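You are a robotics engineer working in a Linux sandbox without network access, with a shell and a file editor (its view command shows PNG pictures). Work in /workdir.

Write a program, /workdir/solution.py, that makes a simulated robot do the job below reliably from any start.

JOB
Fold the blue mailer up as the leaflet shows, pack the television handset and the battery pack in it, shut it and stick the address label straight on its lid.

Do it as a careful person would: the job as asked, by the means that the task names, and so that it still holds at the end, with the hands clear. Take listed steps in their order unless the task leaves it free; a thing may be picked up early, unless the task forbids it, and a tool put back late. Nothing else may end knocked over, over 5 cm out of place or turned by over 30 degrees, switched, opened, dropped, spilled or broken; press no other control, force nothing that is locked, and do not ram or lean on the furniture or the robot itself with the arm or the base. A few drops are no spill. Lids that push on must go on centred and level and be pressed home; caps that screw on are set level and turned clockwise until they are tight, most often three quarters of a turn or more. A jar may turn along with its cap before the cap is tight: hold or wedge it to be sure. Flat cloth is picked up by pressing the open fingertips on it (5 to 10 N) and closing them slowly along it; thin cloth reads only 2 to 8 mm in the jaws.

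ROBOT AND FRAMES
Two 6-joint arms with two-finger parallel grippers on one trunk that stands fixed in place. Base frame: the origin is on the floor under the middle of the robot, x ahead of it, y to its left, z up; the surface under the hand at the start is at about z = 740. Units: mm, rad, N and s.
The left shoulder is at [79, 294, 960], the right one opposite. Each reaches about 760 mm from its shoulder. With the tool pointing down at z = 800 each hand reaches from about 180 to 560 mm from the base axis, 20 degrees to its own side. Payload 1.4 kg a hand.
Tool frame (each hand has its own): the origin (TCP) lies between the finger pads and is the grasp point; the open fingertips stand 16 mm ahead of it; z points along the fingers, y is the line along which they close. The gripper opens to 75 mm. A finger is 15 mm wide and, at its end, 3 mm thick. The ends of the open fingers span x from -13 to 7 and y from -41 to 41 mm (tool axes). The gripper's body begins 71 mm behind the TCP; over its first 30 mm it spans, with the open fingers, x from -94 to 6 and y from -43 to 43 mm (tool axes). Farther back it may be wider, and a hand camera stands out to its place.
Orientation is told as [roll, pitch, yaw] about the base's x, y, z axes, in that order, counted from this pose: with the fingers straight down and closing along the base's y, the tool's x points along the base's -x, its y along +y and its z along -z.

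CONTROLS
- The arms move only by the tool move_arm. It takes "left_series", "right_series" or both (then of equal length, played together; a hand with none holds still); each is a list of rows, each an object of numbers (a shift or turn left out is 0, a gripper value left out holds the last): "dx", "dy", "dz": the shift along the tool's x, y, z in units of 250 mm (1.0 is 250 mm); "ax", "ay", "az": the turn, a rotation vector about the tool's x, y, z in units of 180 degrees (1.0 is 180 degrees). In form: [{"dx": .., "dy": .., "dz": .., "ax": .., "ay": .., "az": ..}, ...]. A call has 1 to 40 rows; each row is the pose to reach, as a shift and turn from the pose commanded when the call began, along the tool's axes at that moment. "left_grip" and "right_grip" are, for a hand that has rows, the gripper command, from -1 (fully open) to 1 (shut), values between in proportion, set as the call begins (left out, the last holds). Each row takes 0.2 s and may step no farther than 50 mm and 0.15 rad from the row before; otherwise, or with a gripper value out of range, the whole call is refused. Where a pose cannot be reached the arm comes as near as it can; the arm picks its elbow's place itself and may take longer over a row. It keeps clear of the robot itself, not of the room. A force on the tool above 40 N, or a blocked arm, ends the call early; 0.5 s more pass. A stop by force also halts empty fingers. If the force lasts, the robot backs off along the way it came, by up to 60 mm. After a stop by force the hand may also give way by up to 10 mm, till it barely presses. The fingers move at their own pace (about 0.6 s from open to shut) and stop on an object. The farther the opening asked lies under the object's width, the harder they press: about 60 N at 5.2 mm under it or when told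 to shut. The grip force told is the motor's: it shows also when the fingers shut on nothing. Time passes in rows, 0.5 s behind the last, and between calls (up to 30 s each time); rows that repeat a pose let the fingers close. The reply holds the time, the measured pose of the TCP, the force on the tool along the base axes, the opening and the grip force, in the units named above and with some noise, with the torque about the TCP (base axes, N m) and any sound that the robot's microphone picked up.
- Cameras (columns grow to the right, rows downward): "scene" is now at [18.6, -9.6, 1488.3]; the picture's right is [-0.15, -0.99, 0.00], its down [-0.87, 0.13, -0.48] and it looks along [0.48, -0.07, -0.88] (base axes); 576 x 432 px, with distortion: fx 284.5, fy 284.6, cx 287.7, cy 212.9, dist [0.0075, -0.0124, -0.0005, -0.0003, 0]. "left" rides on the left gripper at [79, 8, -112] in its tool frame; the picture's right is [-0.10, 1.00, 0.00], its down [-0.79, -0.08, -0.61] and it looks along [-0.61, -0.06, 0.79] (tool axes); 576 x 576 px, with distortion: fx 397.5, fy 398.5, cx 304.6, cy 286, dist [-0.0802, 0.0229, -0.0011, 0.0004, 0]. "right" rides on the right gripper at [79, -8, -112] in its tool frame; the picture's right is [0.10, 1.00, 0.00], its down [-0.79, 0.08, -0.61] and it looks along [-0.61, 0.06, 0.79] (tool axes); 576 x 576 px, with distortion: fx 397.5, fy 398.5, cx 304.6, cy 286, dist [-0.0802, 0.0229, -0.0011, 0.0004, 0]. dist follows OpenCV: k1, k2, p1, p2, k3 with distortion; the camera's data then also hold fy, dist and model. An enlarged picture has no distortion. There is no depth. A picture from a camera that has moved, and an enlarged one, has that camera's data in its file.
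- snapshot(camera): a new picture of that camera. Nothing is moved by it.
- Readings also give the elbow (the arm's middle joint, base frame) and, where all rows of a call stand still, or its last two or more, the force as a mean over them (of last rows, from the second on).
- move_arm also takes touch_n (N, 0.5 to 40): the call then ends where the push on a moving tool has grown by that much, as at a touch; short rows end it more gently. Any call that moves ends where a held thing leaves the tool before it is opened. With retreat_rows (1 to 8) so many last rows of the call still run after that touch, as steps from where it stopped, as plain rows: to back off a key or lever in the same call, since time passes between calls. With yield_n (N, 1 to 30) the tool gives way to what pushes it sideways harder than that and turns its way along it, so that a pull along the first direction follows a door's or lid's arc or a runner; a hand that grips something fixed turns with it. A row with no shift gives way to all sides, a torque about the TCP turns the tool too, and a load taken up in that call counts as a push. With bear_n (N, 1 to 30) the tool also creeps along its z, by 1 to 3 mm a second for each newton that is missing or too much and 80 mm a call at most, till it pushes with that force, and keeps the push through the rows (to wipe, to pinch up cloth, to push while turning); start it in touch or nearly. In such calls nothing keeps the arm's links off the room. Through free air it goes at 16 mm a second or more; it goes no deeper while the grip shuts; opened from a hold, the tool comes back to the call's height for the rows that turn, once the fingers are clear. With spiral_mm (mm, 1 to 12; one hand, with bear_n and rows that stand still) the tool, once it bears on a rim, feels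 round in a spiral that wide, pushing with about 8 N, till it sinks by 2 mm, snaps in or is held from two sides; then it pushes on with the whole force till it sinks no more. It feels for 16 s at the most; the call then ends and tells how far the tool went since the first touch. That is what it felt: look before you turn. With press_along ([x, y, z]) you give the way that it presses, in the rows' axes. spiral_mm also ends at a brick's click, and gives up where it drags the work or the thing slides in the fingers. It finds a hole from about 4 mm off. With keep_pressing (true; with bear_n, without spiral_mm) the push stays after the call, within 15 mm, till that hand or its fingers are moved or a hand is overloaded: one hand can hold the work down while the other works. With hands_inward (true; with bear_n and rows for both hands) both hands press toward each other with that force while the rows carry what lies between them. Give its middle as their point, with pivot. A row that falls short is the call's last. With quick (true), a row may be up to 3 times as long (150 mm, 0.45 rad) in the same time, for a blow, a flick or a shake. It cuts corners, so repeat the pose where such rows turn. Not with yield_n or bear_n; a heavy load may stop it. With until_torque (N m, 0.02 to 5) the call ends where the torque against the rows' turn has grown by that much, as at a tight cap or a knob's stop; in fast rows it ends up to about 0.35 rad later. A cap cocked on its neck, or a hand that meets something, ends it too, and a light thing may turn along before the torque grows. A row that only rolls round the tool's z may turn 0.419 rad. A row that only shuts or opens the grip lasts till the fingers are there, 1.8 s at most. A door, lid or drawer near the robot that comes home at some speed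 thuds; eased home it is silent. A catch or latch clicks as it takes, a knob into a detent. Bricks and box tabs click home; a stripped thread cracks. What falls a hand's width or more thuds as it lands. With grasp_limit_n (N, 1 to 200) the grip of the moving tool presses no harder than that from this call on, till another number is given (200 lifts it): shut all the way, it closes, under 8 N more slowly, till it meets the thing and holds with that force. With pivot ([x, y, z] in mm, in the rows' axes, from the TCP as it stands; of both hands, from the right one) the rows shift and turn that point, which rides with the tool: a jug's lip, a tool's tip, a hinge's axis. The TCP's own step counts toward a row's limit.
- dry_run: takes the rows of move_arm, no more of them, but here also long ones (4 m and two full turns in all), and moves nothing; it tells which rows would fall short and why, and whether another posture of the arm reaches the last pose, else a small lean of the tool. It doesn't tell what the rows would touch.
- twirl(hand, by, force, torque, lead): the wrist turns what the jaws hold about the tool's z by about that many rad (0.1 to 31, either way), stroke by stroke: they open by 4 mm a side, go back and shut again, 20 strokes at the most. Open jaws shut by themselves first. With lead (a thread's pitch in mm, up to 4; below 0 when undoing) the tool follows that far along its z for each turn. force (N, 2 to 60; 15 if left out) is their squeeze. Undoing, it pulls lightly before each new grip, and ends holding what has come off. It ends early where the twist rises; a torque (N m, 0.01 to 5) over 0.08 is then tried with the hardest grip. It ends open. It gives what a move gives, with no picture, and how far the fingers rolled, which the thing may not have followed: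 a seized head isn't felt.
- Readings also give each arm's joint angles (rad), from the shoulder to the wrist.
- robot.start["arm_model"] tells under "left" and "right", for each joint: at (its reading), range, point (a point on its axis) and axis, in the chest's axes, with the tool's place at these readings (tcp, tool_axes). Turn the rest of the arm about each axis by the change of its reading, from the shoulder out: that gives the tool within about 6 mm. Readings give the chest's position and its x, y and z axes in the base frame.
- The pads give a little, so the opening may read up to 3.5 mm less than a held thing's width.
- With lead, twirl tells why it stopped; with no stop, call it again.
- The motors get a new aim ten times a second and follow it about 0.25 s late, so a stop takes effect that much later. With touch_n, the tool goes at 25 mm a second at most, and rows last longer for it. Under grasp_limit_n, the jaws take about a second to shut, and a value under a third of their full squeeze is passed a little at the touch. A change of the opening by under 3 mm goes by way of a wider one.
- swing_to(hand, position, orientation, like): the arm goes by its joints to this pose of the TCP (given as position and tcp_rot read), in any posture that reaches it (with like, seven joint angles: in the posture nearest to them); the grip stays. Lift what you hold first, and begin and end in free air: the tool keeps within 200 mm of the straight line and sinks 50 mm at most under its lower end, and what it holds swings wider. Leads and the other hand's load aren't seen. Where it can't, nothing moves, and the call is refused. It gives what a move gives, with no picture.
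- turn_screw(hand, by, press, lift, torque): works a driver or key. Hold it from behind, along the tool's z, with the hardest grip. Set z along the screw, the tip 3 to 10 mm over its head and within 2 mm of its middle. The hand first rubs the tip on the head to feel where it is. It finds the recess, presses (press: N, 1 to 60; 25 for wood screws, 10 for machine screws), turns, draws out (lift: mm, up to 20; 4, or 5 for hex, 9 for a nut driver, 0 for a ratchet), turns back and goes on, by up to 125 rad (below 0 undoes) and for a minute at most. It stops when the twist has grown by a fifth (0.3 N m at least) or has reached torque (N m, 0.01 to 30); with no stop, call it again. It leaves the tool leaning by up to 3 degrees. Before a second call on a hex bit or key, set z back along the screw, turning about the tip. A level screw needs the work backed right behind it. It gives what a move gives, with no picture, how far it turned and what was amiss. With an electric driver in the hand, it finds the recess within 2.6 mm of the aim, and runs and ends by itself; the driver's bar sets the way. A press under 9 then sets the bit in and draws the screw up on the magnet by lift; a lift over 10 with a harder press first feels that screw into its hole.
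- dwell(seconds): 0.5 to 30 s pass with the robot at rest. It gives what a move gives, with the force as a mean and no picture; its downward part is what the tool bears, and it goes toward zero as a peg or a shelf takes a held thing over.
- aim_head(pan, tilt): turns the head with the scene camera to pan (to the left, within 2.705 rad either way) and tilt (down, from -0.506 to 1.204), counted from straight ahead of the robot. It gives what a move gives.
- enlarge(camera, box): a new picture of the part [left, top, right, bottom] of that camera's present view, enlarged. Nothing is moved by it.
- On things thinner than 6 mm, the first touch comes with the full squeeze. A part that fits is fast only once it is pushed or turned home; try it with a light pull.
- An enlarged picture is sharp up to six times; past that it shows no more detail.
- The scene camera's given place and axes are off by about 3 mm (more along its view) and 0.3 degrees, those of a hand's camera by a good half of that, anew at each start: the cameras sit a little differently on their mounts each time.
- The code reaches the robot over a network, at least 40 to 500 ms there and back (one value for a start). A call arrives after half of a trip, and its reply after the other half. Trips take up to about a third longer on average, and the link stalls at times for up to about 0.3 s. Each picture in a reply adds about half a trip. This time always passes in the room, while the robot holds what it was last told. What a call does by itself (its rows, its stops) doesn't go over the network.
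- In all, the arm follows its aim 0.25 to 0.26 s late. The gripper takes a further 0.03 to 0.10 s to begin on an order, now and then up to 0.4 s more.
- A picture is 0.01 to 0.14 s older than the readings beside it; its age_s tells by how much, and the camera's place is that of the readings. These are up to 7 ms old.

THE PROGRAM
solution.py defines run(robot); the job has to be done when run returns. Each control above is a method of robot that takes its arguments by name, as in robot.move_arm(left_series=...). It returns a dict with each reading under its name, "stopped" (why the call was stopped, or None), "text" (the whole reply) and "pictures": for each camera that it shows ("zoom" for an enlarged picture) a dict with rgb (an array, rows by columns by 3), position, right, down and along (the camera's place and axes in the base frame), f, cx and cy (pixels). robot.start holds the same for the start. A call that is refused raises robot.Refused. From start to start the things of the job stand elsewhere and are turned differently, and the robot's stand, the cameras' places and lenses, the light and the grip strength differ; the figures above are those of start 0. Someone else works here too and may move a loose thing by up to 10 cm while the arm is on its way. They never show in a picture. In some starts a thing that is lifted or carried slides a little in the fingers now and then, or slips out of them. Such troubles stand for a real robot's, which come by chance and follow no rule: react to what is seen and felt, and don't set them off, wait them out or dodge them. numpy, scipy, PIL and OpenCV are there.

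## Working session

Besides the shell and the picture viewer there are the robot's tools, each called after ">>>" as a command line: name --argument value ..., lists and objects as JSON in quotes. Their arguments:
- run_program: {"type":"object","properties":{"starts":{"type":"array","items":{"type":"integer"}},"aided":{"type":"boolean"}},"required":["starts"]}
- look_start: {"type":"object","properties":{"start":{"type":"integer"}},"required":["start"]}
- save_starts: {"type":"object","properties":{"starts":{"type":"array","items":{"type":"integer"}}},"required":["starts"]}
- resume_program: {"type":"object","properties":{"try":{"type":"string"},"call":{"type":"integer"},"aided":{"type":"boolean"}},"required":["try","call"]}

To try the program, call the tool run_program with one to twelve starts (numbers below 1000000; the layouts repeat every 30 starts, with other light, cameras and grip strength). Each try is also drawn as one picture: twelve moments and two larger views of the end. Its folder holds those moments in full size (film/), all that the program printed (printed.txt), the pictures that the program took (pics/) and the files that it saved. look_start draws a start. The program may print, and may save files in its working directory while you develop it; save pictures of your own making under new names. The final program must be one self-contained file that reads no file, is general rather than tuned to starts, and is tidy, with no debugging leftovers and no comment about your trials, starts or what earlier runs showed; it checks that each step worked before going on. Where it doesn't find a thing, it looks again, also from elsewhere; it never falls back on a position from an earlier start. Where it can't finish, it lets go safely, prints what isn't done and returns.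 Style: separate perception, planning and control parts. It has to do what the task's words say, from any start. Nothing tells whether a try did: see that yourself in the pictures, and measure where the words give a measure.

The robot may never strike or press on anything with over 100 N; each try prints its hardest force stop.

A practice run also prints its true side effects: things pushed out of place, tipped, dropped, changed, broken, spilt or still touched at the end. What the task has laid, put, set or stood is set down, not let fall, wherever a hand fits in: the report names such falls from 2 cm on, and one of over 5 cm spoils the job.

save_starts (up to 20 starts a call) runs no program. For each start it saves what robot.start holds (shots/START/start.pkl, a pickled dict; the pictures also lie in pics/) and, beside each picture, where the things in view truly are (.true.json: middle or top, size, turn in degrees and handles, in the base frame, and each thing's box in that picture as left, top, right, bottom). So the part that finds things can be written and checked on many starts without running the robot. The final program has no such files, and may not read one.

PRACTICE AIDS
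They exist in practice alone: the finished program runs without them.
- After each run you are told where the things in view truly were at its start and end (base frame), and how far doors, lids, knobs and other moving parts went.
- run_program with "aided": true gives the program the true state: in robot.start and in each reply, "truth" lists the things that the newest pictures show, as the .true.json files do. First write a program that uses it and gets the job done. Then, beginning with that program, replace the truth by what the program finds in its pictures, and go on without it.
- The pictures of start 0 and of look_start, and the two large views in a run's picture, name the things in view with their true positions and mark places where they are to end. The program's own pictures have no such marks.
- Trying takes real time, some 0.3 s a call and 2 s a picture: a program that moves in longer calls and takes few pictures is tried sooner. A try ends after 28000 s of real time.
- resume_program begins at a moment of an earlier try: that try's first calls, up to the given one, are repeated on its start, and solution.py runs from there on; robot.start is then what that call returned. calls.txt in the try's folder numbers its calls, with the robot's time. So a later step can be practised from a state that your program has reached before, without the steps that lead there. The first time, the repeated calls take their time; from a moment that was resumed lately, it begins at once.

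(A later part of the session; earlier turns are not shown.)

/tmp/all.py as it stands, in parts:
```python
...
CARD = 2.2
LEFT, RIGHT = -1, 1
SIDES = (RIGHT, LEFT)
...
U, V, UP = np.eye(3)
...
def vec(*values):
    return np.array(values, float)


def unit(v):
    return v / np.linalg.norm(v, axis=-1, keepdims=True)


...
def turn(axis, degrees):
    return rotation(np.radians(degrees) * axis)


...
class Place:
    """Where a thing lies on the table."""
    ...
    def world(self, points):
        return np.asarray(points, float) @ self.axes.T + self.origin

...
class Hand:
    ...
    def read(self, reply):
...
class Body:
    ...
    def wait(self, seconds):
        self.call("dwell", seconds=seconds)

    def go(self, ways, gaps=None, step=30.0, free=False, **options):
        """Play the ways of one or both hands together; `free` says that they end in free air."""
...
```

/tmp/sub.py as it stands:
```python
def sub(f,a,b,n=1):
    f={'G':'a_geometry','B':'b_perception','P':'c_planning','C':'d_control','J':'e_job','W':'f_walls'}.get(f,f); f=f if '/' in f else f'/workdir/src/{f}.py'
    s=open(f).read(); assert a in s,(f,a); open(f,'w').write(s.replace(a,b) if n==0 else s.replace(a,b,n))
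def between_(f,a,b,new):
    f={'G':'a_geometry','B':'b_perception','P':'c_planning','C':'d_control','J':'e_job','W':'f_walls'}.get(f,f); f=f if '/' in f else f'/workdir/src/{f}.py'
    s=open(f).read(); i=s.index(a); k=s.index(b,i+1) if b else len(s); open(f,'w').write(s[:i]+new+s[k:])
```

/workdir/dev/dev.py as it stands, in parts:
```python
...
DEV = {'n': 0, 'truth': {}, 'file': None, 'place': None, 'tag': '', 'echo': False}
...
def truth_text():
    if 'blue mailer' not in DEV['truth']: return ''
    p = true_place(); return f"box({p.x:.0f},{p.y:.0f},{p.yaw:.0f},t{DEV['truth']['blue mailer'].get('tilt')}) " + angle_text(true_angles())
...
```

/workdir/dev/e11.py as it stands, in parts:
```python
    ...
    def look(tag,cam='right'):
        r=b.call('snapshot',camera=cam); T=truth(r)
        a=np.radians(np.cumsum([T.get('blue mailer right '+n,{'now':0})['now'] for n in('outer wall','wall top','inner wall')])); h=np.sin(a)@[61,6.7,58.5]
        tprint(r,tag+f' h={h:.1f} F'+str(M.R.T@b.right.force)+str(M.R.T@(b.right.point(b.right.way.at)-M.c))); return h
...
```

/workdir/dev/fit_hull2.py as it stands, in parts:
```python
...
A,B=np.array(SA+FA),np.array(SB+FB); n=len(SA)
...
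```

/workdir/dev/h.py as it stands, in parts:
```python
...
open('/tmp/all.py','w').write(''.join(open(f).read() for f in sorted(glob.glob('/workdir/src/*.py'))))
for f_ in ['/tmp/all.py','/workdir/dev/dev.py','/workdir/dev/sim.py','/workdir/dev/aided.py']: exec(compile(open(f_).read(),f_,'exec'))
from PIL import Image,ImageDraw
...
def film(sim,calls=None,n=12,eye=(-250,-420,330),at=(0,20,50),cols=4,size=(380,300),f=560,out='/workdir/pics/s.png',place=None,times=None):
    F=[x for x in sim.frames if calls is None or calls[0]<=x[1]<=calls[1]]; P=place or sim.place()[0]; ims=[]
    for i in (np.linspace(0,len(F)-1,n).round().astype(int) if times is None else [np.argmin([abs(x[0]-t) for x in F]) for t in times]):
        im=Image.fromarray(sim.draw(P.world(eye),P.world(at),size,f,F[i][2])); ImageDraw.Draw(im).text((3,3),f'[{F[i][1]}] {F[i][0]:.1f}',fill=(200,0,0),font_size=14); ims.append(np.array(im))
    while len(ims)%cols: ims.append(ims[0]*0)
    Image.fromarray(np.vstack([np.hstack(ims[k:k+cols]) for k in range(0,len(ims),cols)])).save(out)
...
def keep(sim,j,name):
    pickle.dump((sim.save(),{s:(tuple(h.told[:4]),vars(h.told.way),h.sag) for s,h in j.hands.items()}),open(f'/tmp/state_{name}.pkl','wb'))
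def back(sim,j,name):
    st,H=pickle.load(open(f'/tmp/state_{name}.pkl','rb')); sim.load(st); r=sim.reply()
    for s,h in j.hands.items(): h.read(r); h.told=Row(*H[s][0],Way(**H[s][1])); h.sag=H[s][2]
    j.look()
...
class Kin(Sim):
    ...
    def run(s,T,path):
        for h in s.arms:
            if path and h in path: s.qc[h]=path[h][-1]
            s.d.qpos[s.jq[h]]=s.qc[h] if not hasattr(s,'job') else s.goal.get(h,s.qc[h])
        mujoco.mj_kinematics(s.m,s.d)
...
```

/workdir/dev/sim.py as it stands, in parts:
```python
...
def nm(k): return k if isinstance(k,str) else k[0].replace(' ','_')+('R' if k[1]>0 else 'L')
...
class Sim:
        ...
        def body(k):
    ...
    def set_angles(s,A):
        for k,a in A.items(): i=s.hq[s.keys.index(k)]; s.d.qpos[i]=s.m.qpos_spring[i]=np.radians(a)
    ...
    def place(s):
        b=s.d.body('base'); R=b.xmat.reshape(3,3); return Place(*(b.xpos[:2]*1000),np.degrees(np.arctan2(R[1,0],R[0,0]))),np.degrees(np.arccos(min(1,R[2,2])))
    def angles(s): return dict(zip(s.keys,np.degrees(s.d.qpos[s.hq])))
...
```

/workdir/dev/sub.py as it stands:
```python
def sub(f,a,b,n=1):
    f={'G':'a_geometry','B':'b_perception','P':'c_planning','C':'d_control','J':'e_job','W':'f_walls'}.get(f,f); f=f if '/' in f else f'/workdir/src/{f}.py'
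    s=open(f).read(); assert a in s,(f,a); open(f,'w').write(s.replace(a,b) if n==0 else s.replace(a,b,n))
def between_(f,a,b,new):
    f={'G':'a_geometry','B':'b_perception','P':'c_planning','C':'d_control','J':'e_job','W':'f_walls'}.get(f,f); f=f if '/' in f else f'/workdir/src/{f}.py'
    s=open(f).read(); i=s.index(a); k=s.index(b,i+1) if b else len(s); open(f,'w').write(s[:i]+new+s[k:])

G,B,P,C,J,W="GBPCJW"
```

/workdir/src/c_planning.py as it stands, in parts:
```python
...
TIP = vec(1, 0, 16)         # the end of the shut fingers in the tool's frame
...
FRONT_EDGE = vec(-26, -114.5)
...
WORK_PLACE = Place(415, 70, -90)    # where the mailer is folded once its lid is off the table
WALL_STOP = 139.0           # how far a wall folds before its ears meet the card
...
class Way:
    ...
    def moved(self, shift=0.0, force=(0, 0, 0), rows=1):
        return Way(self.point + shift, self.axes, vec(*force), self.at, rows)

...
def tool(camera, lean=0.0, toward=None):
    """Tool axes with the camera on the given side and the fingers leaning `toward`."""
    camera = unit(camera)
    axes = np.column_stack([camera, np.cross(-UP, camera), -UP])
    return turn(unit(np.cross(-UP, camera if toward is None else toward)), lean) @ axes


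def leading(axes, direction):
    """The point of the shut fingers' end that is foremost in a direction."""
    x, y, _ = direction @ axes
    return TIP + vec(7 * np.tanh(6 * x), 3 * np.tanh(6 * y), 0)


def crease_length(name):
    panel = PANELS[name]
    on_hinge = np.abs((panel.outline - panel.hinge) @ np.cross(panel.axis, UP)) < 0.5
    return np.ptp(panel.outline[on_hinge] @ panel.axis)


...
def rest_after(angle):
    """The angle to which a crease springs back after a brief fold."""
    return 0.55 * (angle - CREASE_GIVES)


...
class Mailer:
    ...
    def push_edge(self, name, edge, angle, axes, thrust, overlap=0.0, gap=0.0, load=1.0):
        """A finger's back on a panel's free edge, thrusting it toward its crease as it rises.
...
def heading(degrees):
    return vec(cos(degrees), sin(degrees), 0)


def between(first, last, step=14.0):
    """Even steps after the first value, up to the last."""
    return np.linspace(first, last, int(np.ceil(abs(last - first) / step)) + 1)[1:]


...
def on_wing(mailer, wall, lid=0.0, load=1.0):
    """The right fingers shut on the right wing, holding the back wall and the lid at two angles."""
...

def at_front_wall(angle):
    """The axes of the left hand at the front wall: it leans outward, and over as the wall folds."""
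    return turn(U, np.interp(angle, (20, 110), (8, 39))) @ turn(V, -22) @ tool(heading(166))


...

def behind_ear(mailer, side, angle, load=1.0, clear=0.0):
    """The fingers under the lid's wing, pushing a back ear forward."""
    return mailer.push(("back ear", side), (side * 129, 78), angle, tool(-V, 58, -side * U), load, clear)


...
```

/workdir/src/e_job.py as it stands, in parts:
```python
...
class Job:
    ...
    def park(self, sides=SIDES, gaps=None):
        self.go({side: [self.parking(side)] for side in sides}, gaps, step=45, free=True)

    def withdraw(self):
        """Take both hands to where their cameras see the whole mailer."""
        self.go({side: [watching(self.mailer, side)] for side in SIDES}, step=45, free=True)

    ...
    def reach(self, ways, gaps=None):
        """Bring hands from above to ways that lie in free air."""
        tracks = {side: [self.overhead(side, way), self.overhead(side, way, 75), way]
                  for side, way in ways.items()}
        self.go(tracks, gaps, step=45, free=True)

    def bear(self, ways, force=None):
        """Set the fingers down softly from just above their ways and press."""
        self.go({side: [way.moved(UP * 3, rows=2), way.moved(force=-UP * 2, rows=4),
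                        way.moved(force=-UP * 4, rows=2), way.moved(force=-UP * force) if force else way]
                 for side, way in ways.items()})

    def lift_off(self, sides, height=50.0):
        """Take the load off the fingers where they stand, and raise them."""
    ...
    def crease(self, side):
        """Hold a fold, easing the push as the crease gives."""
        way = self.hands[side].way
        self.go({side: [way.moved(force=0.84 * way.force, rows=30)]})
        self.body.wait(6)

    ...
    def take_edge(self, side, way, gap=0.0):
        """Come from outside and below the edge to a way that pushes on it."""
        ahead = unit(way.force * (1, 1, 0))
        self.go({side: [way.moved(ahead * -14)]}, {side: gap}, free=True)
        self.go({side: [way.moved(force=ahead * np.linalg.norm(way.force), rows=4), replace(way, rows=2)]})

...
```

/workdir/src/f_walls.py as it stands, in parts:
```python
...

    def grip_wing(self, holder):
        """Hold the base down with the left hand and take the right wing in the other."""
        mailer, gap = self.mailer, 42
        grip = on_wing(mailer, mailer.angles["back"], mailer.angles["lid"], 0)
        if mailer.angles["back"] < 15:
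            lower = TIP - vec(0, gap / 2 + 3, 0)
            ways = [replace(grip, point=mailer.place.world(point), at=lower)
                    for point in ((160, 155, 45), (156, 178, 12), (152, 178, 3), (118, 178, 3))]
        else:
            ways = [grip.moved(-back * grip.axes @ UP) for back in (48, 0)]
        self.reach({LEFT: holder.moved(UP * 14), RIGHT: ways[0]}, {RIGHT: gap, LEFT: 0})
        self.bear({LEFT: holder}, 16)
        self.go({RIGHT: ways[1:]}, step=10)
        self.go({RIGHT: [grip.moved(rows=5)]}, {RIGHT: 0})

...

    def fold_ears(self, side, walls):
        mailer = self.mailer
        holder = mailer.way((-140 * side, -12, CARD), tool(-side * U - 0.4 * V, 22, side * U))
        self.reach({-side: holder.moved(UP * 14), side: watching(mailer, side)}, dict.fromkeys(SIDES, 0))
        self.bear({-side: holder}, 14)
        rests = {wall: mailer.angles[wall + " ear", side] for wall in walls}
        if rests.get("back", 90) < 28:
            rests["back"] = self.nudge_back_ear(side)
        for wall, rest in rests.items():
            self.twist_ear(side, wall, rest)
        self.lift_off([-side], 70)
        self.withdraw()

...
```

>>> resume_program --try "046_start19" --call 124 --aided true

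```text
start 19: the program ran to its end; ended at 273 s after 8 calls; force stops 0; side effects: order is still touched; picture: runs/056_start19/film.png
truly, at the start (base frame, mm): blue mailer middle [344.0, -33.0, 741.0], turned -100.0 degrees; television handset middle [586.0, 404.0, 749.0], turned -23.0 degrees; blue mailer inside top [348.0, -34.0, 743.0], turned -100.0 degrees; battery pack middle [577.0, 236.0, 748.0], turned 178.0 degrees; address label middle [426.0, -299.0, 815.0], turned -80.0 degrees; blue mailer right outer wall middle [321.0, -160.0, 741.0], turned to -0.0 degrees (shut 90.0, open 0.0); blue mailer right front ear middle [241.0, -135.0, 741.0], turned to -0.0 degrees (shut 90.0, open 0.0); blue mailer right wall top middle [315.0, -193.0, 741.0], turned to 0.0 degrees (shut 90.0, open 0.0); blue mailer front wall middle [261.0, -18.0, 741.0], turned to -0.0 degrees (shut 90.0, open 0.0); blue mailer right back ear middle [405.0, -165.0, 741.0], turned to 0.0 degrees (shut 90.0, open 0.0); blue mailer right inner wall middle [310.0, -226.0, 741.0], turned to 0.0 degrees (shut 90.0, open 0.0); blue mailer back wall middle [427.0, -48.0, 741.0], turned to -0.0 degrees (shut 90.0, open 0.0); blue mailer left front ear middle [283.0, 98.0, 741.0], turned to -0.0 degrees (shut 90.0, open 0.0); blue mailer left inner wall middle [379.0, 160.0, 741.0], turned to 0.0 degrees (shut 90.0, open 0.0); blue mailer left wall top middle [373.0, 127.0, 741.0], turned to 0.0 degrees (shut 90.0, open 0.0); blue mailer left outer wall middle [367.0, 94.0, 741.0], turned to -0.0 degrees (shut 90.0, open 0.0)
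truly, at the end (base frame, mm): blue mailer middle [428.0, 66.0, 741.0], turned -95.0 degrees; television handset middle [586.0, 404.0, 749.0], turned -23.0 degrees; blue mailer inside top [432.0, 65.0, 743.0], turned -95.0 degrees; battery pack middle [577.0, 236.0, 748.0], turned 178.0 degrees; address label middle [426.0, -299.0, 815.0], turned -80.0 degrees; blue mailer front wall middle [344.0, 73.0, 742.0], turned to 0.0 degrees (shut 90.0, open 0.0); blue mailer right front ear middle [336.0, -46.0, 742.0], turned to 0.4 degrees (shut 90.0, open 0.0); blue mailer right outer wall middle [418.0, -63.0, 742.0], turned to 0.0 degrees (shut 90.0, open 0.0); blue mailer back wall middle [488.0, 61.0, 772.0], turned to 79.2 degrees (shut 90.0, open 0.0); blue mailer left front ear middle [355.0, 191.0, 742.0], turned to 0.3 degrees (shut 90.0, open 0.0); blue mailer right wall top middle [415.0, -97.0, 742.0], turned to 0.6 degrees (shut 90.0, open 0.0); blue mailer right back ear middle [483.0, -57.0, 769.0], turned to -14.3 degrees (shut 90.0, open 0.0); blue mailer left outer wall middle [439.0, 194.0, 742.0], turned to 0.8 degrees (shut 90.0, open 0.0); blue mailer right inner wall middle [412.0, -130.0, 742.0], turned to -0.0 degrees (shut 90.0, open 0.0); blue mailer lid middle [530.0, 57.0, 838.0], turned to -34.4 degrees (shut 90.0, open 0.0); blue mailer left back ear middle [503.0, 178.0, 769.0], turned to -14.3 degrees (shut 90.0, open 0.0)
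truly, parts that move: blue mailer right outer wall turns from 90 (shut) to 0 (open) degrees: -0 at the start, -0 to -0 on the way, 0 at the end; blue mailer right front ear turns from 90 (shut) to 0 (open) degrees: -0 at the start, -0 to 0.4 on the way, 0.4 at the end; blue mailer right wall top turns from 90 (shut) to 0 (open) degrees: 0 at the start, 0 to 0.6 on the way, 0.6 at the end; blue mailer front wall turns from 90 (shut) to 0 (open) degrees: -0 at the start, -0 to 0.2 on the way, 0 at the end; blue mailer right back ear turns from 90 (shut) to 0 (open) degrees: 0 at the start, -14.3 to 0 on the way, -14.3 at the end; blue mailer right inner wall turns from 90 (shut) to 0 (open) degrees: 0 at the start, 0 to 0 on the way, -0 at the end; blue mailer back wall turns from 90 (shut) to 0 (open) degrees: -0 at the start, -0 to 80.8 on the way, 79.2 at the end; blue mailer left front ear turns from 90 (shut) to 0 (open) degrees: -0 at the start, -0 to 0.3 on the way, 0.3 at the end
EXC Setback('the move was stopped: stopped in row 10 (right hand): the arm was blocked; the commanded pose is now the measured one')
```

```bash
cd /workdir && cut -c1-170 runs/056*/log.txt
```

```text
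restored right [0.4 0.2 0.1]
restored left [-0.2  0.5 -0.7]
   NEAR {'arms': (5, 16, '5[-54,-4,-30]>5[89,0,-35]')}
[128] stroke<pry t=261 |l[ -22 -105    0] F[ -2 -13   3] g0 box(425,68,-93,t0) B=80 L=-34 Rbe=-14 Rw=25
[129] stroke<pry t=265 |r[ 20 -49  -3] F[ 2  7 18] g0 |l[ 10 -13  63] F[-1 -1 -1] g0 box(428,66,-95,t0) B=79
   stroke 0.04
[130] stroke<pry t=267 |r[ 21 -46  -4] F[ 2  0 24] g0 |l[ -23 -130   22] F[ 2  3 -1] g0
[132] stroke<pry t=273 |r[ 15 -43   4] F[0 1 1] g0 |l[ -17 -110    1] F[1 0 0] g0
      > stopped in row 10 (right hand): the arm was blocked; the commanded pose is now the measured one
Traceback (most recent call last):
  File "solution.py", line 1461, in run
    try: f(robot)
         ~^^^^^^^
  File "solution.py", line 1543, in run
    j.raise_front_wall(); watch(j,'pried')
    ~~~~~~~~~~~~~~~~~~^^
  File "solution.py", line 1335, in raise_front_wall
    self.pry(LEFT, "front", vec(-20, -114.5), turn(U, 2) @ tool(-U), holder, 54)
    ~~~~~~~~^^^^^^^^^^^^^^^^^^^^^^^^^^^^^^^^^^^^^^^^^^^^^^^^^^^^^^^^^^^^^^^^^^^^
  File "solution.py", line 1180, in pry
    held = self.stroke(side, ways, holder, inward)
  File "solution.py", line 1190, in stroke
    self.go({side: [ways[0].moved(force=press - 4 * UP, rows=9)],
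    ~~~~~~~^^^^^^^^^^^^^^^^^^^^^^^^^^^^^^^^^^^^^^^^^^^^^^^^^^^^^^
  File "solution.py", line 1021, in go
    raise Setback(f"the move was stopped: {reply['stopped']}")
<run_path>.Setback: the move was stopped: stopped in row 10 (right hand): the arm was blocked; the commanded pose is now the measured one

real time 62
```

```bash
cd /workdir && cat /tmp/t4.py && cat dev/sim.py
```

```text
exec(open('/workdir/dev/h.py').read())
DEV['quiet']+=('lift_off',)
sim=Sim(Place(398,70,-90),[]); j=Job(sim); j.park(gaps={1:0,-1:0}); sim.rec=True
sim.set_angles({'back':84,'lid':-35,('wing',RIGHT):22}); sim.run(.5,None); j.look()
j.shift_to(WORK_PLACE); j.withdraw(); j.look()
j.fold_front_wall(); j.withdraw(); j.look(); keep(sim,j,'front')
"""My own rough physics model (from measurements) with the robot's call interface."""
import mujoco, pickle, time
from copy import deepcopy
from scipy.spatial import ConvexHull
def nm(k): return k if isinstance(k,str) else k[0].replace(' ','_')+('R' if k[1]>0 else 'L')
TRUTHNAME={'front':'front wall','back':'back wall','lid':'lid','flap':'tuck flap'}
for s_,w_ in((1,'right'),(-1,'left')):
    for k_,t_ in(('front ear','front ear'),('back ear','back ear'),('wing','lid wing'),('outer','outer wall'),('top','wall top'),('inner','inner wall')): TRUTHNAME[k_,s_]=w_+' '+t_
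def S(a,k=1e-3): return ' '.join(f'{x*k:.6g}' for x in np.ravel(a))
def QU(R): return S(np.roll(Rotation.from_matrix(R).as_quat(),1),1)
def finger_pieces(s):
    L=[(16,-6,8,3),(0,-19.5,8,6),(-15,-32,8,8),(-36,-50,9,15),(-58,-90,10,22)]
    return [np.array([(x,s*y,z) for z,a,b,t in L[i:i+2] for x in(a,b) for y in(0,t)],float) for i in range(4)]
def cyl(c0,c1,r,n=12):
    c0,c1=np.array(c0,float),np.array(c1,float); z=unit(c1-c0); x=unit(np.cross(z,[.3,.5,.81])); y=np.cross(z,x)
    return np.array([c+r*(x*cos(a)+y*sin(a)) for c in(c0,c1) for a in np.arange(n)*360/n])
def box(lo,hi): return np.array([(x,y,z) for x in(lo[0],hi[0]) for y in(lo[1],hi[1]) for z in(lo[2],hi[2])],float)
def hand_pieces(side):
    return {'body':box((-94,-43,-90),(6,43,-60)),'motor':cyl((-44,0,-88),(-44,0,-170),35),'stick':cyl((0,0,-105),(85,-8*side,-125),7,6),
            'cam':(box((-21,-21,-25),(21,21,2))@turn(V,-37.6).T+(79,-8*side,-112))}
class Refused(Exception): pass
class Sim:
    Refused=Refused
    def __init__(s,place,items=(),feeder=None,mu=(1.0,0.5,0.4),seed=0,kk=1.0,neg=140):
        st=pickle.load(open('/workdir/shots/7/start.pkl','rb')); s.model=st['arm_model']; s.shapes=[]; meshes=[]
        def geom(name,body,P,col,cls,mass=None):
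            meshes.append(f'<mesh name="{name}" vertex="{S(P)}" inertia="convex"/>'); s.shapes.append((name,body,P,col))
            return f'<geom name="{name}" type="mesh" mesh="{name}" class="{cls}" '+(f'mass="{mass}"' if mass else '')+'/>'
        s.arms={h:Arm(s.model[h],vec(0,0,960)) for h in('left','right')}; X=''; act=''; excl=''
        for side in SIDES:
            h=HAND_NAME[side]; A=s.arms[h]; close=''
            for j in range(6):
                X+=f'<body name="{h}{j}" gravcomp="1"><joint name="{h}{j}" pos="{S(A.points[j])}" axis="{S(A.axes[j],1)}" ref="{A.home[j]}" range="{A.low[j]} {A.high[j]}" armature="{.032 if j<3 else .002}" damping="{5 if j<3 else 1.2}" frictionloss="{[.35,1.05,.95,.07,.07,.07][j]}" solimpfriction=".99 .999 .001" solreffriction=".004 1"/>'
                X+=f'<inertial pos="{S((A.points[j]+A.points[min(j+1,5)])/2)}" mass="{[.3,1.4,1,.45,.4,.3][j]}" diaginertia=".001 .001 .001"/>'; close+='</body>'
                act+=f'<position joint="{h}{j}" kp="{80 if j<3 else 10}"/>'
                if j in(1,2): X+=geom(f'{h}_link{j}',f'{h}{j}',cyl(A.points[j],A.points[j+1],34),(225,225,225),h)
                if j==3:
                    X+=geom(f'{h}_wrist',f'{h}{j}',cyl(A.points[3]-A.axes[3]*35,A.points[3]+A.axes[3]*35,34),(70,70,70),h)
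                    X+=geom(f'{h}_wrist2',f'{h}{j}',cyl(A.tcp+A.tool@(-44,0,-166)+A.axes[4]*-96,A.tcp+A.tool@(-44,0,-166)+A.axes[4]*30,31),(70,70,70),h)
            X+=f'<body name="{h}tool" pos="{S(A.tcp)}" quat="{QU(A.tool)}" gravcomp="1">'
            for n,P in hand_pieces(side).items(): X+=geom(f'{h}_{n}',h+'tool',P,(90,90,90),h,.08)
            for f in(1,-1):
                X+=f'<body name="{h}f{f}" gravcomp="1"><joint name="{h}f{f}" type="slide" axis="0 {f} 0" range="0 .0375" solreflimit=".004 1" solimplimit=".99 .999 .001" armature=".3" damping="60"/>'
                for i,P in enumerate(finger_pieces(f)): X+=geom(f'{h}_f{"+" if f>0 else "-"}{i}',f'{h}f{f}',P,(140,120,110),h,.01)
                X+='</body>'; act+=f'<position joint="{h}f{f}" kp="23000" forcerange="-60 60"/>'
            X+='</body>'+close
        def slab(out,panel,name):
            P=out.copy()
            lines=[PANELS[k] for k in PANELS if PANELS[k].parent==name]+([panel] if panel.parent else [])
            for L in lines:
                n=np.cross(L.axis,UP); d=(P-L.hinge)@n; sg=np.sign(d.mean())
                P+=np.where(np.abs(d)<.5,sg*1.15,0)[:,None]*n
            return np.vstack([P+UP*1.1,P-UP*1.1])
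        def body(k):
            p=PANELS[k]; n=nm(k); o=''
            area=abs(np.cross(p.outline,np.roll(p.outline,-1,0))[:,2].sum())/2; m=area*.5e-6
            if p.parent is None:
                o+=f'<body name="base" pos="{S(place.origin)}" quat="{QU(place.axes)}"><freejoint name="box"/>'
                parts=[((-89.5,-52.9),(89.5,52.9))]+[((min(a*93,a*97.2),-52.9),(max(a*93,a*97.2),52.9)) for a in(1,-1)]
                for i,(lo,hi) in enumerate(parts): o+=geom(f'base{i}','base',box((*lo,0),(*hi,2.2)),(60,110,190),'card',m if i==0 else 1e-4)
            else:
                d=(p.outline-p.hinge)@np.cross(p.axis,UP); on=p.outline[np.abs(d)<.5]@p.axis; K=kk*.25*(on.max()-on.min())/108
                o+=f'<body name="{n}"><joint name="{n}" pos="{S(p.hinge)}" axis="{S(p.axis,1)}" range="{np.radians(-neg)} {np.radians(140)}" stiffness="{K}" damping="{K*.03}" frictionloss="{K*.017}" armature="2e-5" solreflimit=".004 1" solimplimit=".97 .99 .001"/>'
                o+=geom(n,n,slab(p.outline,p,k),(60,110,190),'card',m)
                if k[0]=='inner':
                    for a in(1,-1): o+=geom(f'{n}tab{a}',n,np.array([(k[1]*u,a*v,w) for u,v in((224,17),(227.3,19.5),(227.3,36.5),(224,39)) for w in(0,2.2)]),(220,220,240),'card',1e-5)
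            return o+''.join(body(c) for c in PANELS if PANELS[c].parent==k)+'</body>'
        X+=body('base'); s.items=items
        for name,size,pl,mass,col in items:
            n=name.split()[0]; X+=f'<body name="{n}" pos="{S(pl.origin+UP*size[2]/2)}" quat="{QU(pl.axes)}"><freejoint/>'+geom(n,n,box(-np.array(size)/2,np.array(size)/2),col,'item',mass)+'</body>'
        X+=geom('plate','world',box((-100,-450,800),(150,450,848)),(50,50,55),'plate')
        if feeder: X+=geom('feeder','world',feeder.world(box((-60,-60,0),(60,60,75))),(40,40,50),'item')
        s.shapes.append(('table','world',box((150,-550,730),(800,550,740)),(130,150,135)))
        xml=f'''<mujoco><compiler angle="radian" autolimits="true"/><option timestep=".002" integrator="implicitfast" cone="elliptic" impratio="10"><flag multiccd="enable"/></option>
<default><geom solref=".004 1" solimp=".97 .995 .001" condim="3"/>
<default class="left"><geom contype="1" conaffinity="14" friction="{mu[0]}" priority="2"/></default><default class="right"><geom contype="2" conaffinity="13" friction="{mu[0]}" priority="2"/></default>
<default class="card"><geom contype="4" conaffinity="7" friction="{mu[2]}"/></default><default class="item"><geom contype="4" conaffinity="7" friction=".6" priority="1"/></default><default class="plate"><geom contype="8" conaffinity="0"/></default></default>
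<asset>{''.join(meshes)}</asset><worldbody><geom name="table" type="plane" pos="0 0 .74" size="2 2 1" contype="4" conaffinity="7" friction="{mu[1]}" priority="1"/>{X}</worldbody>
<equality>{''.join(f'<joint joint1="{h}f1" joint2="{h}f-1" solref=".004 1" solimp=".99 .999 .001"/>' for h in s.arms)}</equality>
<contact><exclude body1="leftf1" body2="leftf-1"/>{''.join(f'<exclude body1="{nm(("outer",a))}" body2="{nm(("inner",a))}"/>' for a in SIDES)}</contact><actuator>{act}</actuator></mujoco>'''
        s.m=mujoco.MjModel.from_xml_string(xml); s.d=mujoco.MjData(s.m); m=s.m
        s.jq={h:np.array([m.joint(f'{h}{j}').qposadr[0] for j in range(6)]) for h in s.arms}; s.ja={'right':np.arange(6),'left':np.arange(8,14)}
        s.keys=[k for k in PANELS if k!='base']; s.hq=np.array([m.joint(nm(k)).qposadr[0] for k in s.keys])
        s.qc={h:A.home.copy() for h,A in s.arms.items()}; s.cmd={h:A.pose(A.home) for h,A in s.arms.items()}; s.g={h:.0375 for h in s.arms}; s.gc=dict(s.g)
        for h in s.arms:
            for f in(1,-1): s.d.qpos[m.joint(f'{h}f{f}').qposadr[0]]=.0375
        s.frames=[]; s.seen={}; s.n=0; s.rec=False; s.verbose=True; s.run(0.1,None); s.start=dict(s.reply(),arm_model=s.model)
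    def save(s): return deepcopy((s.d.qpos.copy(),s.d.qvel.copy(),s.m.qpos_spring.copy(),s.qc,s.cmd,s.g,s.gc,s.m.actuator_forcerange.copy()))
    def load(s,x):
        q,v,r,s.qc,s.cmd,s.g,s.gc,fr=deepcopy(x); s.d.qpos[:]=q; s.d.qvel[:]=v; s.m.qpos_spring[s.hq]=r[s.hq]; s.m.actuator_forcerange[:]=fr; mujoco.mj_forward(s.m,s.d)
    def set_angles(s,A):
        for k,a in A.items(): i=s.hq[s.keys.index(k)]; s.d.qpos[i]=s.m.qpos_spring[i]=np.radians(a)
    def run(s,T,path):
        m,d=s.m,s.d; f=np.zeros(6)
        for i in range(int(round(T/.02))):
            for h in s.arms:
                if path and h in path:
                    Q=path[h]; t=np.clip((i*.02-.15)/.2,0,len(Q)-1); k=min(int(t),len(Q)-2); s.qc[h]=Q[k]+(Q[k+1]-Q[k])*(t-k)
                d.ctrl[s.ja[h]]=s.qc[h]; s.gc[h]+=np.clip(s.g[h]-s.gc[h],-.0013,.0013); d.ctrl[s.ja[h][-1]+1:s.ja[h][-1]+3]=s.gc[h]
            mujoco.mj_step(m,d,10)
            q=d.qpos[s.hq]; r=m.qpos_spring[s.hq]; y=np.radians(12)
            sg=np.sign(q); aq=np.abs(q); ar=r*sg; on=(aq>y)&(aq-ar>y)
            ar=np.where(on,np.maximum(ar,.55*(aq-y)),ar); ar=np.where(on&(.68*(aq-y)>ar),ar+(.68*(aq-y)-ar)*.02/5,ar); m.qpos_spring[s.hq]=np.where(on,ar*sg,r)
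            if i%3==0:
                for c in range(d.ncon):
                    a,b=m.geom(d.contact.geom1[c]).name,m.geom(d.contact.geom2[c]).name
                    if b.startswith(('left','right')) and not a.startswith(('left','right')): a,b=b,a
                    if a.startswith(('left','right')):
                        mujoco.mj_contactForce(m,d,c,f); s.seen[a,b]=max(s.seen.get((a,b),0),np.linalg.norm(f[:3]))
            if s.rec and i%10==0: s.frames.append((d.time,s.n,d.qpos.copy()))
    def place(s):
        b=s.d.body('base'); R=b.xmat.reshape(3,3); return Place(*(b.xpos[:2]*1000),np.degrees(np.arctan2(R[1,0],R[0,0]))),np.degrees(np.arccos(min(1,R[2,2])))
    def angles(s): return dict(zip(s.keys,np.degrees(s.d.qpos[s.hq])))
    def reply(s):
        pl,tilt=s.place(); r={'t':round(s.d.time,1),'stopped':None,'text':'','pictures':{},'chest position':[0,0,960.]}
        r['truth']=[{'name':'blue mailer','centre':[pl.x,pl.y,741],'yaw':pl.yaw,'tilt':round(tilt)}]+[{'name':'blue mailer '+TRUTHNAME[k],'now':a} for k,a in s.angles().items()]
        for name,*_ in s.items:
            b=s.d.body(name.split()[0]); R=b.xmat.reshape(3,3); r['truth'].append({'name':name,'centre':(b.xpos*1000).round(1).tolist(),'yaw':np.degrees(np.arctan2(R[1,0],R[0,0])),'tilt':round(np.degrees(np.arccos(min(1,R[2,2]))))})
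        for h,A in s.arms.items():
            q=s.d.qpos[s.jq[h]]; p,R=A.pose(q); w=-np.linalg.solve(A.jacobian(q,np.zeros(3)).T,(s.qc[h]-q)*np.r_[[8e4]*3,[1e4]*3])
            r.update({h+'_position':p,h+'_tcp_rot':Rotation.from_matrix(R@TOOL_DOWN).as_euler('xyz'),h+'_joint angles':np.insert(q,2,0),h+'_wrist_force':w[:3],h+'_torque':w[3:]/1000,
                      h+'_finger_gap':sum(s.d.joint(f'{h}f{f}').qpos[0] for f in(1,-1))*1000,h+'_grasp_force':abs(s.d.actuator_force[s.ja[h][-1]+1])})
        return r
    def move_arm(s,left_series=None,right_series=None,left_grip=None,right_grip=None,grasp_limit_n=None,**k):
        path={}; s.n+=1
        for h,rows,g in(('left',left_series,left_grip),('right',right_series,right_grip)):
            if not rows: continue
            p0,R0=s.cmd[h]; Q=[s.qc[h]]; prev=(p0,R0); assert len(rows)<=40
            for r in rows:
                p=p0+R0@vec(*(r.get(a,0) for a in('dx','dy','dz')))*250; R=R0@rotation(vec(*(r.get(a,0) for a in('ax','ay','az')))*np.pi)
                assert np.linalg.norm(p-prev[0])<=50 and np.linalg.norm(rotvec(R@prev[1].T))<=.15; prev=(p,R)
                q,e=s.arms[h].solve(p,R,Q[-1]); Q.append(q)
                if e>1: print('SIM falls short',h,p.round(),round(e,1))
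            s.cmd[h]=prev; path[h]=Q; n=len(rows)
            if g is not None: s.g[h]=(1-g)/2*.0375-(.0026 if g==1 else 0)
            if grasp_limit_n: a=s.ja[h][-1]+1; s.m.actuator_forcerange[a:a+2]=(-min(60,grasp_limit_n),60)
        s.run(n*.2+.7,path); return s.reply()
    def dwell(s,seconds): s.n+=1; s.run(seconds,None); return s.reply()
    def snapshot(s,camera): return {'truth':s.reply()['truth'],'pictures':{},'text':'','stopped':None}
    def contacts(s):
        o={}
        for (a,b),f in s.seen.items():
            if f>.3 and not(a[:5]==b[:5]): o.setdefault(a.replace('left_','L.').replace('right_','R.'),[]).append(f'{b}:{f:.0f}')
        s.seen={}; return ' '.join(f'{a}>{",".join(v)}' for a,v in sorted(o.items()))
    def draw(s,eye,at,size=(400,300),f=520,qpos=None):
        d=s.d
        if qpos is not None: d=mujoco.MjData(s.m); d.qpos[:]=qpos; mujoco.mj_kinematics(s.m,d)
        eye=np.array(eye,float); z=unit(at-eye); x=unit(np.cross(z,UP)); C=np.array([x,np.cross(z,x),z]); Wd,H=size
        im=np.full((H,Wd,3),245,np.uint8); Z=np.zeros((H,Wd)); ID=np.zeros((H,Wd),np.int32); gx,gy=np.meshgrid((np.arange(Wd)-Wd/2)/f,(np.arange(H)-H/2)/f); fid=0
        for name,body,P,col in s.shapes:
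            if name=='plate' or 'link1' in name: continue
            b=d.body(body); Pw=P@b.xmat.reshape(3,3).T+b.xpos*1000; Pc=(Pw-eye)@C.T
            if Pc[:,2].min()<20 and name!='table': continue
            hull=ConvexHull(Pc); eqs=np.unique(hull.equations.round(4),axis=0)
            for e in eqs:
                if e[3]<=0: continue
                on=Pc[np.abs(Pc@e[:3]+e[3])<.15]
                if len(on)<3: continue
                mask=np.zeros((H,Wd),np.uint8)
                if name=='table':
                    if abs((e[:3]@C)[2])<.9: continue
                    mask[:]=1
                else: cv2.fillConvexPoly(mask,cv2.convexHull((on[:,:2]/on[:,2:]*f+(Wd/2,H/2)).round().astype(np.int32)),1)
                yy,xx=np.nonzero(mask); inv=np.clip(-(gx[yy,xx]*e[0]+gy[yy,xx]*e[1]+e[2])/e[3],0 if name=='table' else 1/on[:,2].max(),1 if name=='table' else 1/on[:,2].min()); k=inv>Z[yy,xx]; yy,xx=yy[k],xx[k]
                Z[yy,xx]=inv[k]; im[yy,xx]=np.array(col)*(.65+.35*((e[:3]@C)@unit(vec(-.3,-.4,.85)))); fid+=1; ID[yy,xx]=fid if name[:4] not in('left','righ') else hash(name)%9999+1000
        im[(ID!=np.roll(ID,1,0))|(ID!=np.roll(ID,1,1))]//=2
        return im
```

```bash
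cd /workdir && cat > /tmp/e.py <<'EOF'
exec(open('/workdir/dev/sub.py').read())
S='/workdir/dev/sim.py'
sub(S,"mu=(1.0,0.5,0.4)","mu=(0.6,0.5,0.4)")
between_(S,"            q=d.qpos[s.hq]; r=m.qpos_spring","            if i%3==0:","""            q=d.qpos[s.hq]; r=m.qpos_spring[s.hq]; y=np.radians(15)
            sg=np.sign(q); aq=np.abs(q); ar=r*sg; on=(aq>y)&(aq-ar>y)
            ar=np.where(on,np.maximum(ar,.55*(aq-y)),ar); ar=np.where(on&(.68*(aq-y)>ar),ar+(.68*(aq-y)-ar)*.02/5,ar); m.qpos_spring[s.hq]=np.where(on,ar*sg,r)
            ar=np.abs(m.qpos_spring[s.hq]); far=y+ar/.55; m.jnt_stiffness[s.hj]=s.hl*(1.3+.0105*np.degrees(far))/1000/(far-ar)
""")
sub(S,"        s.qc={h:A.home.copy()","        s.hj=np.array([m.joint(nm(k)).id for k in s.keys]); s.hl=kk*np.array([crease_length(k) for k in s.keys])\n        s.qc={h:A.home.copy()")
between_(P,'def at_front_wall(','def behind_ear(','''def tipping(mailer, angle):
    """The right fingers shut on the wing, tipping the blank back about its back crease."""
    way = on_wing(mailer, mailer.angles["back"], mailer.angles["lid"], 0)
    hinge, tilt = mailer.place.world(V * 54), turn(mailer.place.axes @ U, -angle)
    return replace(way, point=hinge + tilt @ (way.point - hinge), axes=tilt @ way.axes)


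def behind_front_wall(mailer, angle, load=1.0, overlap=15.0):
    """The left fingers behind the front wall, dragging it down as it folds."""
    way = mailer.push_edge("front", FRONT_EDGE, angle, AT_FRONT_WALL, 4 * load, overlap, load=load)
    return way.moved(force=way.force - UP * load * np.interp(angle, (55, 85, 139), (0, 3, 2)))


''')
sub(P,'def leading(axes','''AT_FRONT_WALL = turn(U, 39) @ turn(V, -22) @ tool(vec(-0.97, 0.24, 0))


def leading(axes''')
between_(W,'    def grip_wing','    def fold_ears','''    def grip_wing(self, holder=None):
        """Take the right wing in the right hand, while the left may hold the base down."""
        mailer, gap = self.mailer, 42
        grip = on_wing(mailer, mailer.angles["back"], mailer.angles["lid"], 0)
        if mailer.angles["back"] < 15:
            lower = TIP - vec(0, gap / 2 + 3, 0)
            ways = [replace(grip, point=mailer.place.world(point), at=lower)
                    for point in ((160, 155, 45), (156, 178, 12), (152, 178, 3), (118, 178, 3))]
        else:
            ways = [grip.moved(-back * grip.axes @ UP) for back in (48, 0)]
        if holder is None:
            self.reach({RIGHT: ways[0]}, {RIGHT: gap})
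        else:
            self.reach({LEFT: holder.moved(UP * 14), RIGHT: ways[0]}, {RIGHT: gap, LEFT: 0})
            self.bear({LEFT: holder}, 16)
        self.go({RIGHT: ways[1:]}, step=10)
        self.go({RIGHT: [grip.moved(rows=5)]}, {RIGHT: 0})

    def release_wing(self, free):
        """Go to a way where the creases are at rest, and draw the fingers off the wing."""
        self.go({RIGHT: [free]}, step=15)
        self.go({}, {RIGHT: 32})
        self.go({RIGHT: [free.moved(-50 * free.axes @ UP)]})

    def raise_lid(self):
        """Fold the back wall till the lid stays off the table, and move the blank ahead."""
        mailer = self.mailer
        self.grip_wing(mailer.way((15, -22, CARD), tool(-U, 14, heading(30))))
        self.go({RIGHT: [on_wing(mailer, wall, min(80 - wall, 0))
                        for wall in between(mailer.angles["back"], 96)]}, step=15)
        self.body.wait(3)
        self.go({RIGHT: [on_wing(mailer, 75, 0, 0.5), on_wing(mailer, 49, -2, 0)]}, step=15)
        self.lift_off([LEFT])
        self.mailer = Mailer(WORK_PLACE, {**mailer.angles, "back": 49, "lid": -2})
        self.release_wing(tipping(self.mailer, 2))
        self.lift_off([RIGHT])

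    def fold_back_wall(self):
        """Take the wall over by the lid's wing; the lid stays upright and so bends back."""
        mailer = self.mailer
        rest, lid = mailer.angles["back"], mailer.angles["lid"]
        self.grip_wing(mailer.way((15, -32, CARD), tool(-U, 22, heading(50))))
        self.go({LEFT: [self.hands[LEFT].way.moved(force=mailer.place.axes @ V * 3 - UP * 18)],
                 RIGHT: [on_wing(mailer, wall, np.interp(wall, (80, WALL_STOP), (lid, -62)))
                        for wall in between(rest, WALL_STOP)]}, step=15)
        self.crease(RIGHT)
        self.go({RIGHT: [on_wing(mailer, 112, -48, 0.4)]}, step=15)
        self.release_wing(on_wing(mailer, 86, -33, 0))
        self.lift_off(SIDES)

    # ---- the front wall and the ears ----

    def prop_front_wall(self):
        """Tip the blank up by its wing and let its front edge down on the left fingers."""
        self.grip_wing()
        mailer = self.mailer = replace(self.mailer, place=WORK_PLACE)
        prop = mailer.way((FRONT_EDGE[0] + 6, FRONT_EDGE[1] + 11, 1), AT_FRONT_WALL)
        self.go({RIGHT: [tipping(mailer, 18)]}, step=15)
        self.reach({LEFT: prop.moved(mailer.place.axes @ vec(0, -32, 10))}, {LEFT: 0})
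        self.go({LEFT: [prop.moved(UP * 7)]}, step=12)
        self.bear({LEFT: prop}, 5)
        self.release_wing(tipping(mailer, 9))
        self.lift_off([RIGHT], 60)

    def fold_front_wall(self):
        rest = self.mailer.angles["front"]
        if rest < 15:
            self.prop_front_wall()
        mailer, ahead = self.mailer, self.mailer.place.axes @ V
        holder = mailer.way((10, 8, CARD), tool(heading(-14), 27, -U), (0, -2, -20))
        self.reach({RIGHT: holder.moved(UP * 26)}, {RIGHT: 0})
        if rest < 15:
            self.go({RIGHT: [holder.moved(UP * 10), holder.moved(UP * 4, -UP * 2, 5), replace(holder, rows=8)],
                     LEFT: [self.hands[LEFT].way] * 2 + [self.hands[LEFT].way.moved(force=4 * ahead - 3 * UP)]})
            DEV.get("hook", lambda *_: 0)("propped")  # DEV
            self.go({LEFT: [replace(behind_front_wall(mailer, a, overlap=21), rows=2) for a in between(16, 58, 8)]})
            DEV.get("hook", lambda *_: 0)("raised")  # DEV
            self.go({LEFT: [behind_front_wall(mailer, 35, 0, 21).moved(-8 * ahead)]})
            rest = mailer.angles["front"] = rest_after(58)
        else:
            self.bear({RIGHT: holder})
            self.reach({LEFT: behind_front_wall(mailer, rest, 0).moved(-14 * ahead)}, {LEFT: 0})
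        self.take_edge(LEFT, behind_front_wall(mailer, rest))
        self.go({LEFT: [behind_front_wall(mailer, a) for a in between(rest, WALL_STOP, 10)]}, step=15)
        DEV.get("hook", lambda *_: 0)("over")  # DEV
        self.crease(LEFT)
        self.go({LEFT: [behind_front_wall(mailer, *way) for way in ((112, 0.4), (80, 0), (60, 0))]},
                step=15)
        self.lift_off(SIDES, 70)

''')
sub(J,'''        ahead = unit(way.force * (1, 1, 0))
        self.go({side: [way.moved(ahead * -14)]}, {side: gap}, free=True)
        self.go({side: [way.moved(force=ahead * np.linalg.norm(way.force), rows=4), replace(way, rows=2)]})''','''        ahead = unit(way.force * (1, 1, 0))
        self.go({side: [way.moved(ahead * -14)]}, {side: gap}, free=True)
        self.go({side: [replace(way, rows=6)]})''')
EOF
python3 /tmp/e.py; cat > /tmp/t4.py <<'EOF'
exec(open('/workdir/dev/h.py').read())
DEV['quiet']+=('lift_off',)
sim=Sim(Place(410,75,-88),[]); j=Job(sim); j.park(gaps={1:0,-1:0}); sim.rec=True
sim.set_angles({'back':82,'lid':-34,('wing',RIGHT):24,('back ear',1):-15,('back ear',-1):-15}); sim.run(.5,None); j.withdraw(); j.look(); n=sim.n
try: j.fold_front_wall(); j.withdraw(); j.look(); keep(sim,j,'front')
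except Setback as e: print(e)
print(truth_text()); film(sim,(n+5,sim.n-2),eye=(330,-380,260),at=(0,-20,50))
EOF
python3 /tmp/t4.py | cut -c1-200
```

```text
[1] park<<module> t=2 |r[ 250 -331  245] F[ 1  1 -4] g-0 |l[250 330 245] F[7 0 4] g-0 box(410,75,-88,t0)Traceback (most recent call last):
  File "/tmp/t4.py", line 4, in <module>
    sim.set_angles({'back':82,'lid':-34,('wing',RIGHT):24,('back ear',1):-15,('back ear',-1):-15}); sim.run(.5,None); j.withdraw(); j.look(); n=sim.n
                                                                                                                      ~~~~~~~~~~^^
  File "/tmp/all.py", line 1130, in withdraw
    self.go({side: [watching(self.mailer, side)] for side in SIDES}, step=45, free=True)
                    ~~~~~~~~^^^^^^^^^^^^^^^^^^^
  File "/tmp/all.py", line 871, in watching
    return mailer.way((230 * side, -40, 130), tool(-V, 50, -side * U))
           ^^^^^^^^^^
AttributeError: 'NoneType' object has no attribute 'way'
```

```bash
cd /workdir && sed -i 's/sim.run(.5,None); j.withdraw()/sim.run(.5,None); j.look(); j.withdraw()/' /tmp/t4.py && python3 /tmp/t4.py | cut -c1-200
```

```text
[1] park<<module> t=2 |r[ 250 -331  245] F[ 1  1 -4] g-0 |l[250 330 245] F[7 0 4] g-0 box(410,75,-88,t0)
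[2] aided_look<<module> B=81 L=-35 Rbe=-15 Rw=24 Lbe=-15
[3] withdraw<<module> t=5 |r[229 -41 128] F[-1 -6  0] g-0 |l[-230  -41  127] F[ 4 -5 -1] g-0 B=80
[4] aided_look<<module>
[6] grip_wing<prop_front_wall t=10 |r[106 103 115] F[ 1 -9  2] g42
[7] grip_wing<prop_front_wall t=12 |r[105 107 121] F[ 0 -3  1] g-0 box(395,73,-79,t1) L=-34 Rw=25   R.f+0>wingR:73 R.f+1>wingR:76 R.f-0>wingR:68 R.f-1>wingR:72
[8] prop_front_wall<fold_front_wall t=13 |r[118 138 104] F[ -1 -13   2] g1 box(431,105,-93,t13) B=79 L=-37 Rbe=-12 Rw=17 Lbe=-14   R.f+0>wingR:79 R.f-0>wingR:79
   NEAR {'left trunk': (-22, 21)}
   NEAR {'left trunk': (-15, 0)}
[10] prop_front_wall<fold_front_wall t=20 |l[ -43 -133   26] F[ 17 -64 166] g-0 box(513,149,-120,t8) L=-38 Rbe=-14 Rw=7 Lbe=-15   L.body>plate:39 L.wrist2>plate:180 R.f+0>wingR:64 R.f-0>wingR:62
   NEAR {'left trunk': (-15, 8)}
[12] release_wing<prop_front_wall t=24 |r[116 121 109] F[ 0 10 -1] g-0 box(532,162,-120,t0) B=80 L=-35 Rbe=-15 Rw=24   L.body>plate:23 L.wrist2>plate:182
[13] release_wing<prop_front_wall t=25 |r[116 121 109] F[ 0 10 -1] g32    L.body>plate:22 L.wrist2>plate:182
[14] release_wing<prop_front_wall t=27 |r[168 118 127] F[-1 -3 -2] g32 |l[ -48 -136   16] F[ 26 -52 174] g-0    L.body>plate:21 L.wrist2>plate:181
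   NEAR {'left trunk': (-15, 0)}
[17] fold_front_wall<<module> t=36 |r[17  9  5] F[-2  4 23] g-0    L.body>plate:17 L.wrist2>plate:178 R.f+0>outerR:1 R.f-0>outerR:22
   NEAR {'left trunk': (4, 0)}
[18] fold_front_wall<<module> t=39 |l[ -35 -116   29] F[ 10 -44  81] g-0    L.body>plate:10 L.wrist2>plate:208 R.f+0>outerR:1 R.f-0>outerR:23
   NEAR {'left trunk': (-4, 3)}
[19] fold_front_wall<<module> t=40 |l[ -37 -119   27] F[ -1  -8 142] g-0    L.wrist2>plate:141 R.f+0>outerR:1 R.f-0>outerR:23
   NEAR {'left trunk': (-18, 1)}
[20] take_edge<fold_front_wall t=41 |l[ -42 -117   28] F[ -3   8 158] g-0    L.wrist2>plate:164 R.f+0>outerR:0 R.f-0>outerR:23
   NEAR {'left trunk': (-17, 0)}
[21] take_edge<fold_front_wall t=44 |l[ -42 -117   25] F[ -4 -12 152] g-0    L.wrist2>plate:163 R.f+0>outerR:0 R.f-0>outerR:23
[22] fold_front_wall<<module> t=47 |l[-34 -42   2] F[-4 -8 10] g-0    L.f-0>table:5 L.wrist2>plate:148 R.f-0>outerR:23
[23] crease<fold_front_wall t=54 |r[16  7  5] F[-1  3 23] g-0    L.f-0>table:5 R.f-0>outerR:23
[24] crease<fold_front_wall t=60    L.f-0>table:2 R.f-0>outerR:23
[25] fold_front_wall<<module> t=62 |l[-21 -65  42] F[-10  26  18] g-0    L.f-0>table:2 L.wrist2>plate:42 R.f-0>outerR:23
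[27] withdraw<<module> t=69 |r[236 -40 133] F[ 2  8 -1] g-0 |l[-216  -33  115] F[ 4 -8  0] g-0
[28] aided_look<<module>
box(532,162,-120,t0) B=80 L=-35 Rbe=-15 Rw=24 Lbe=-15
```

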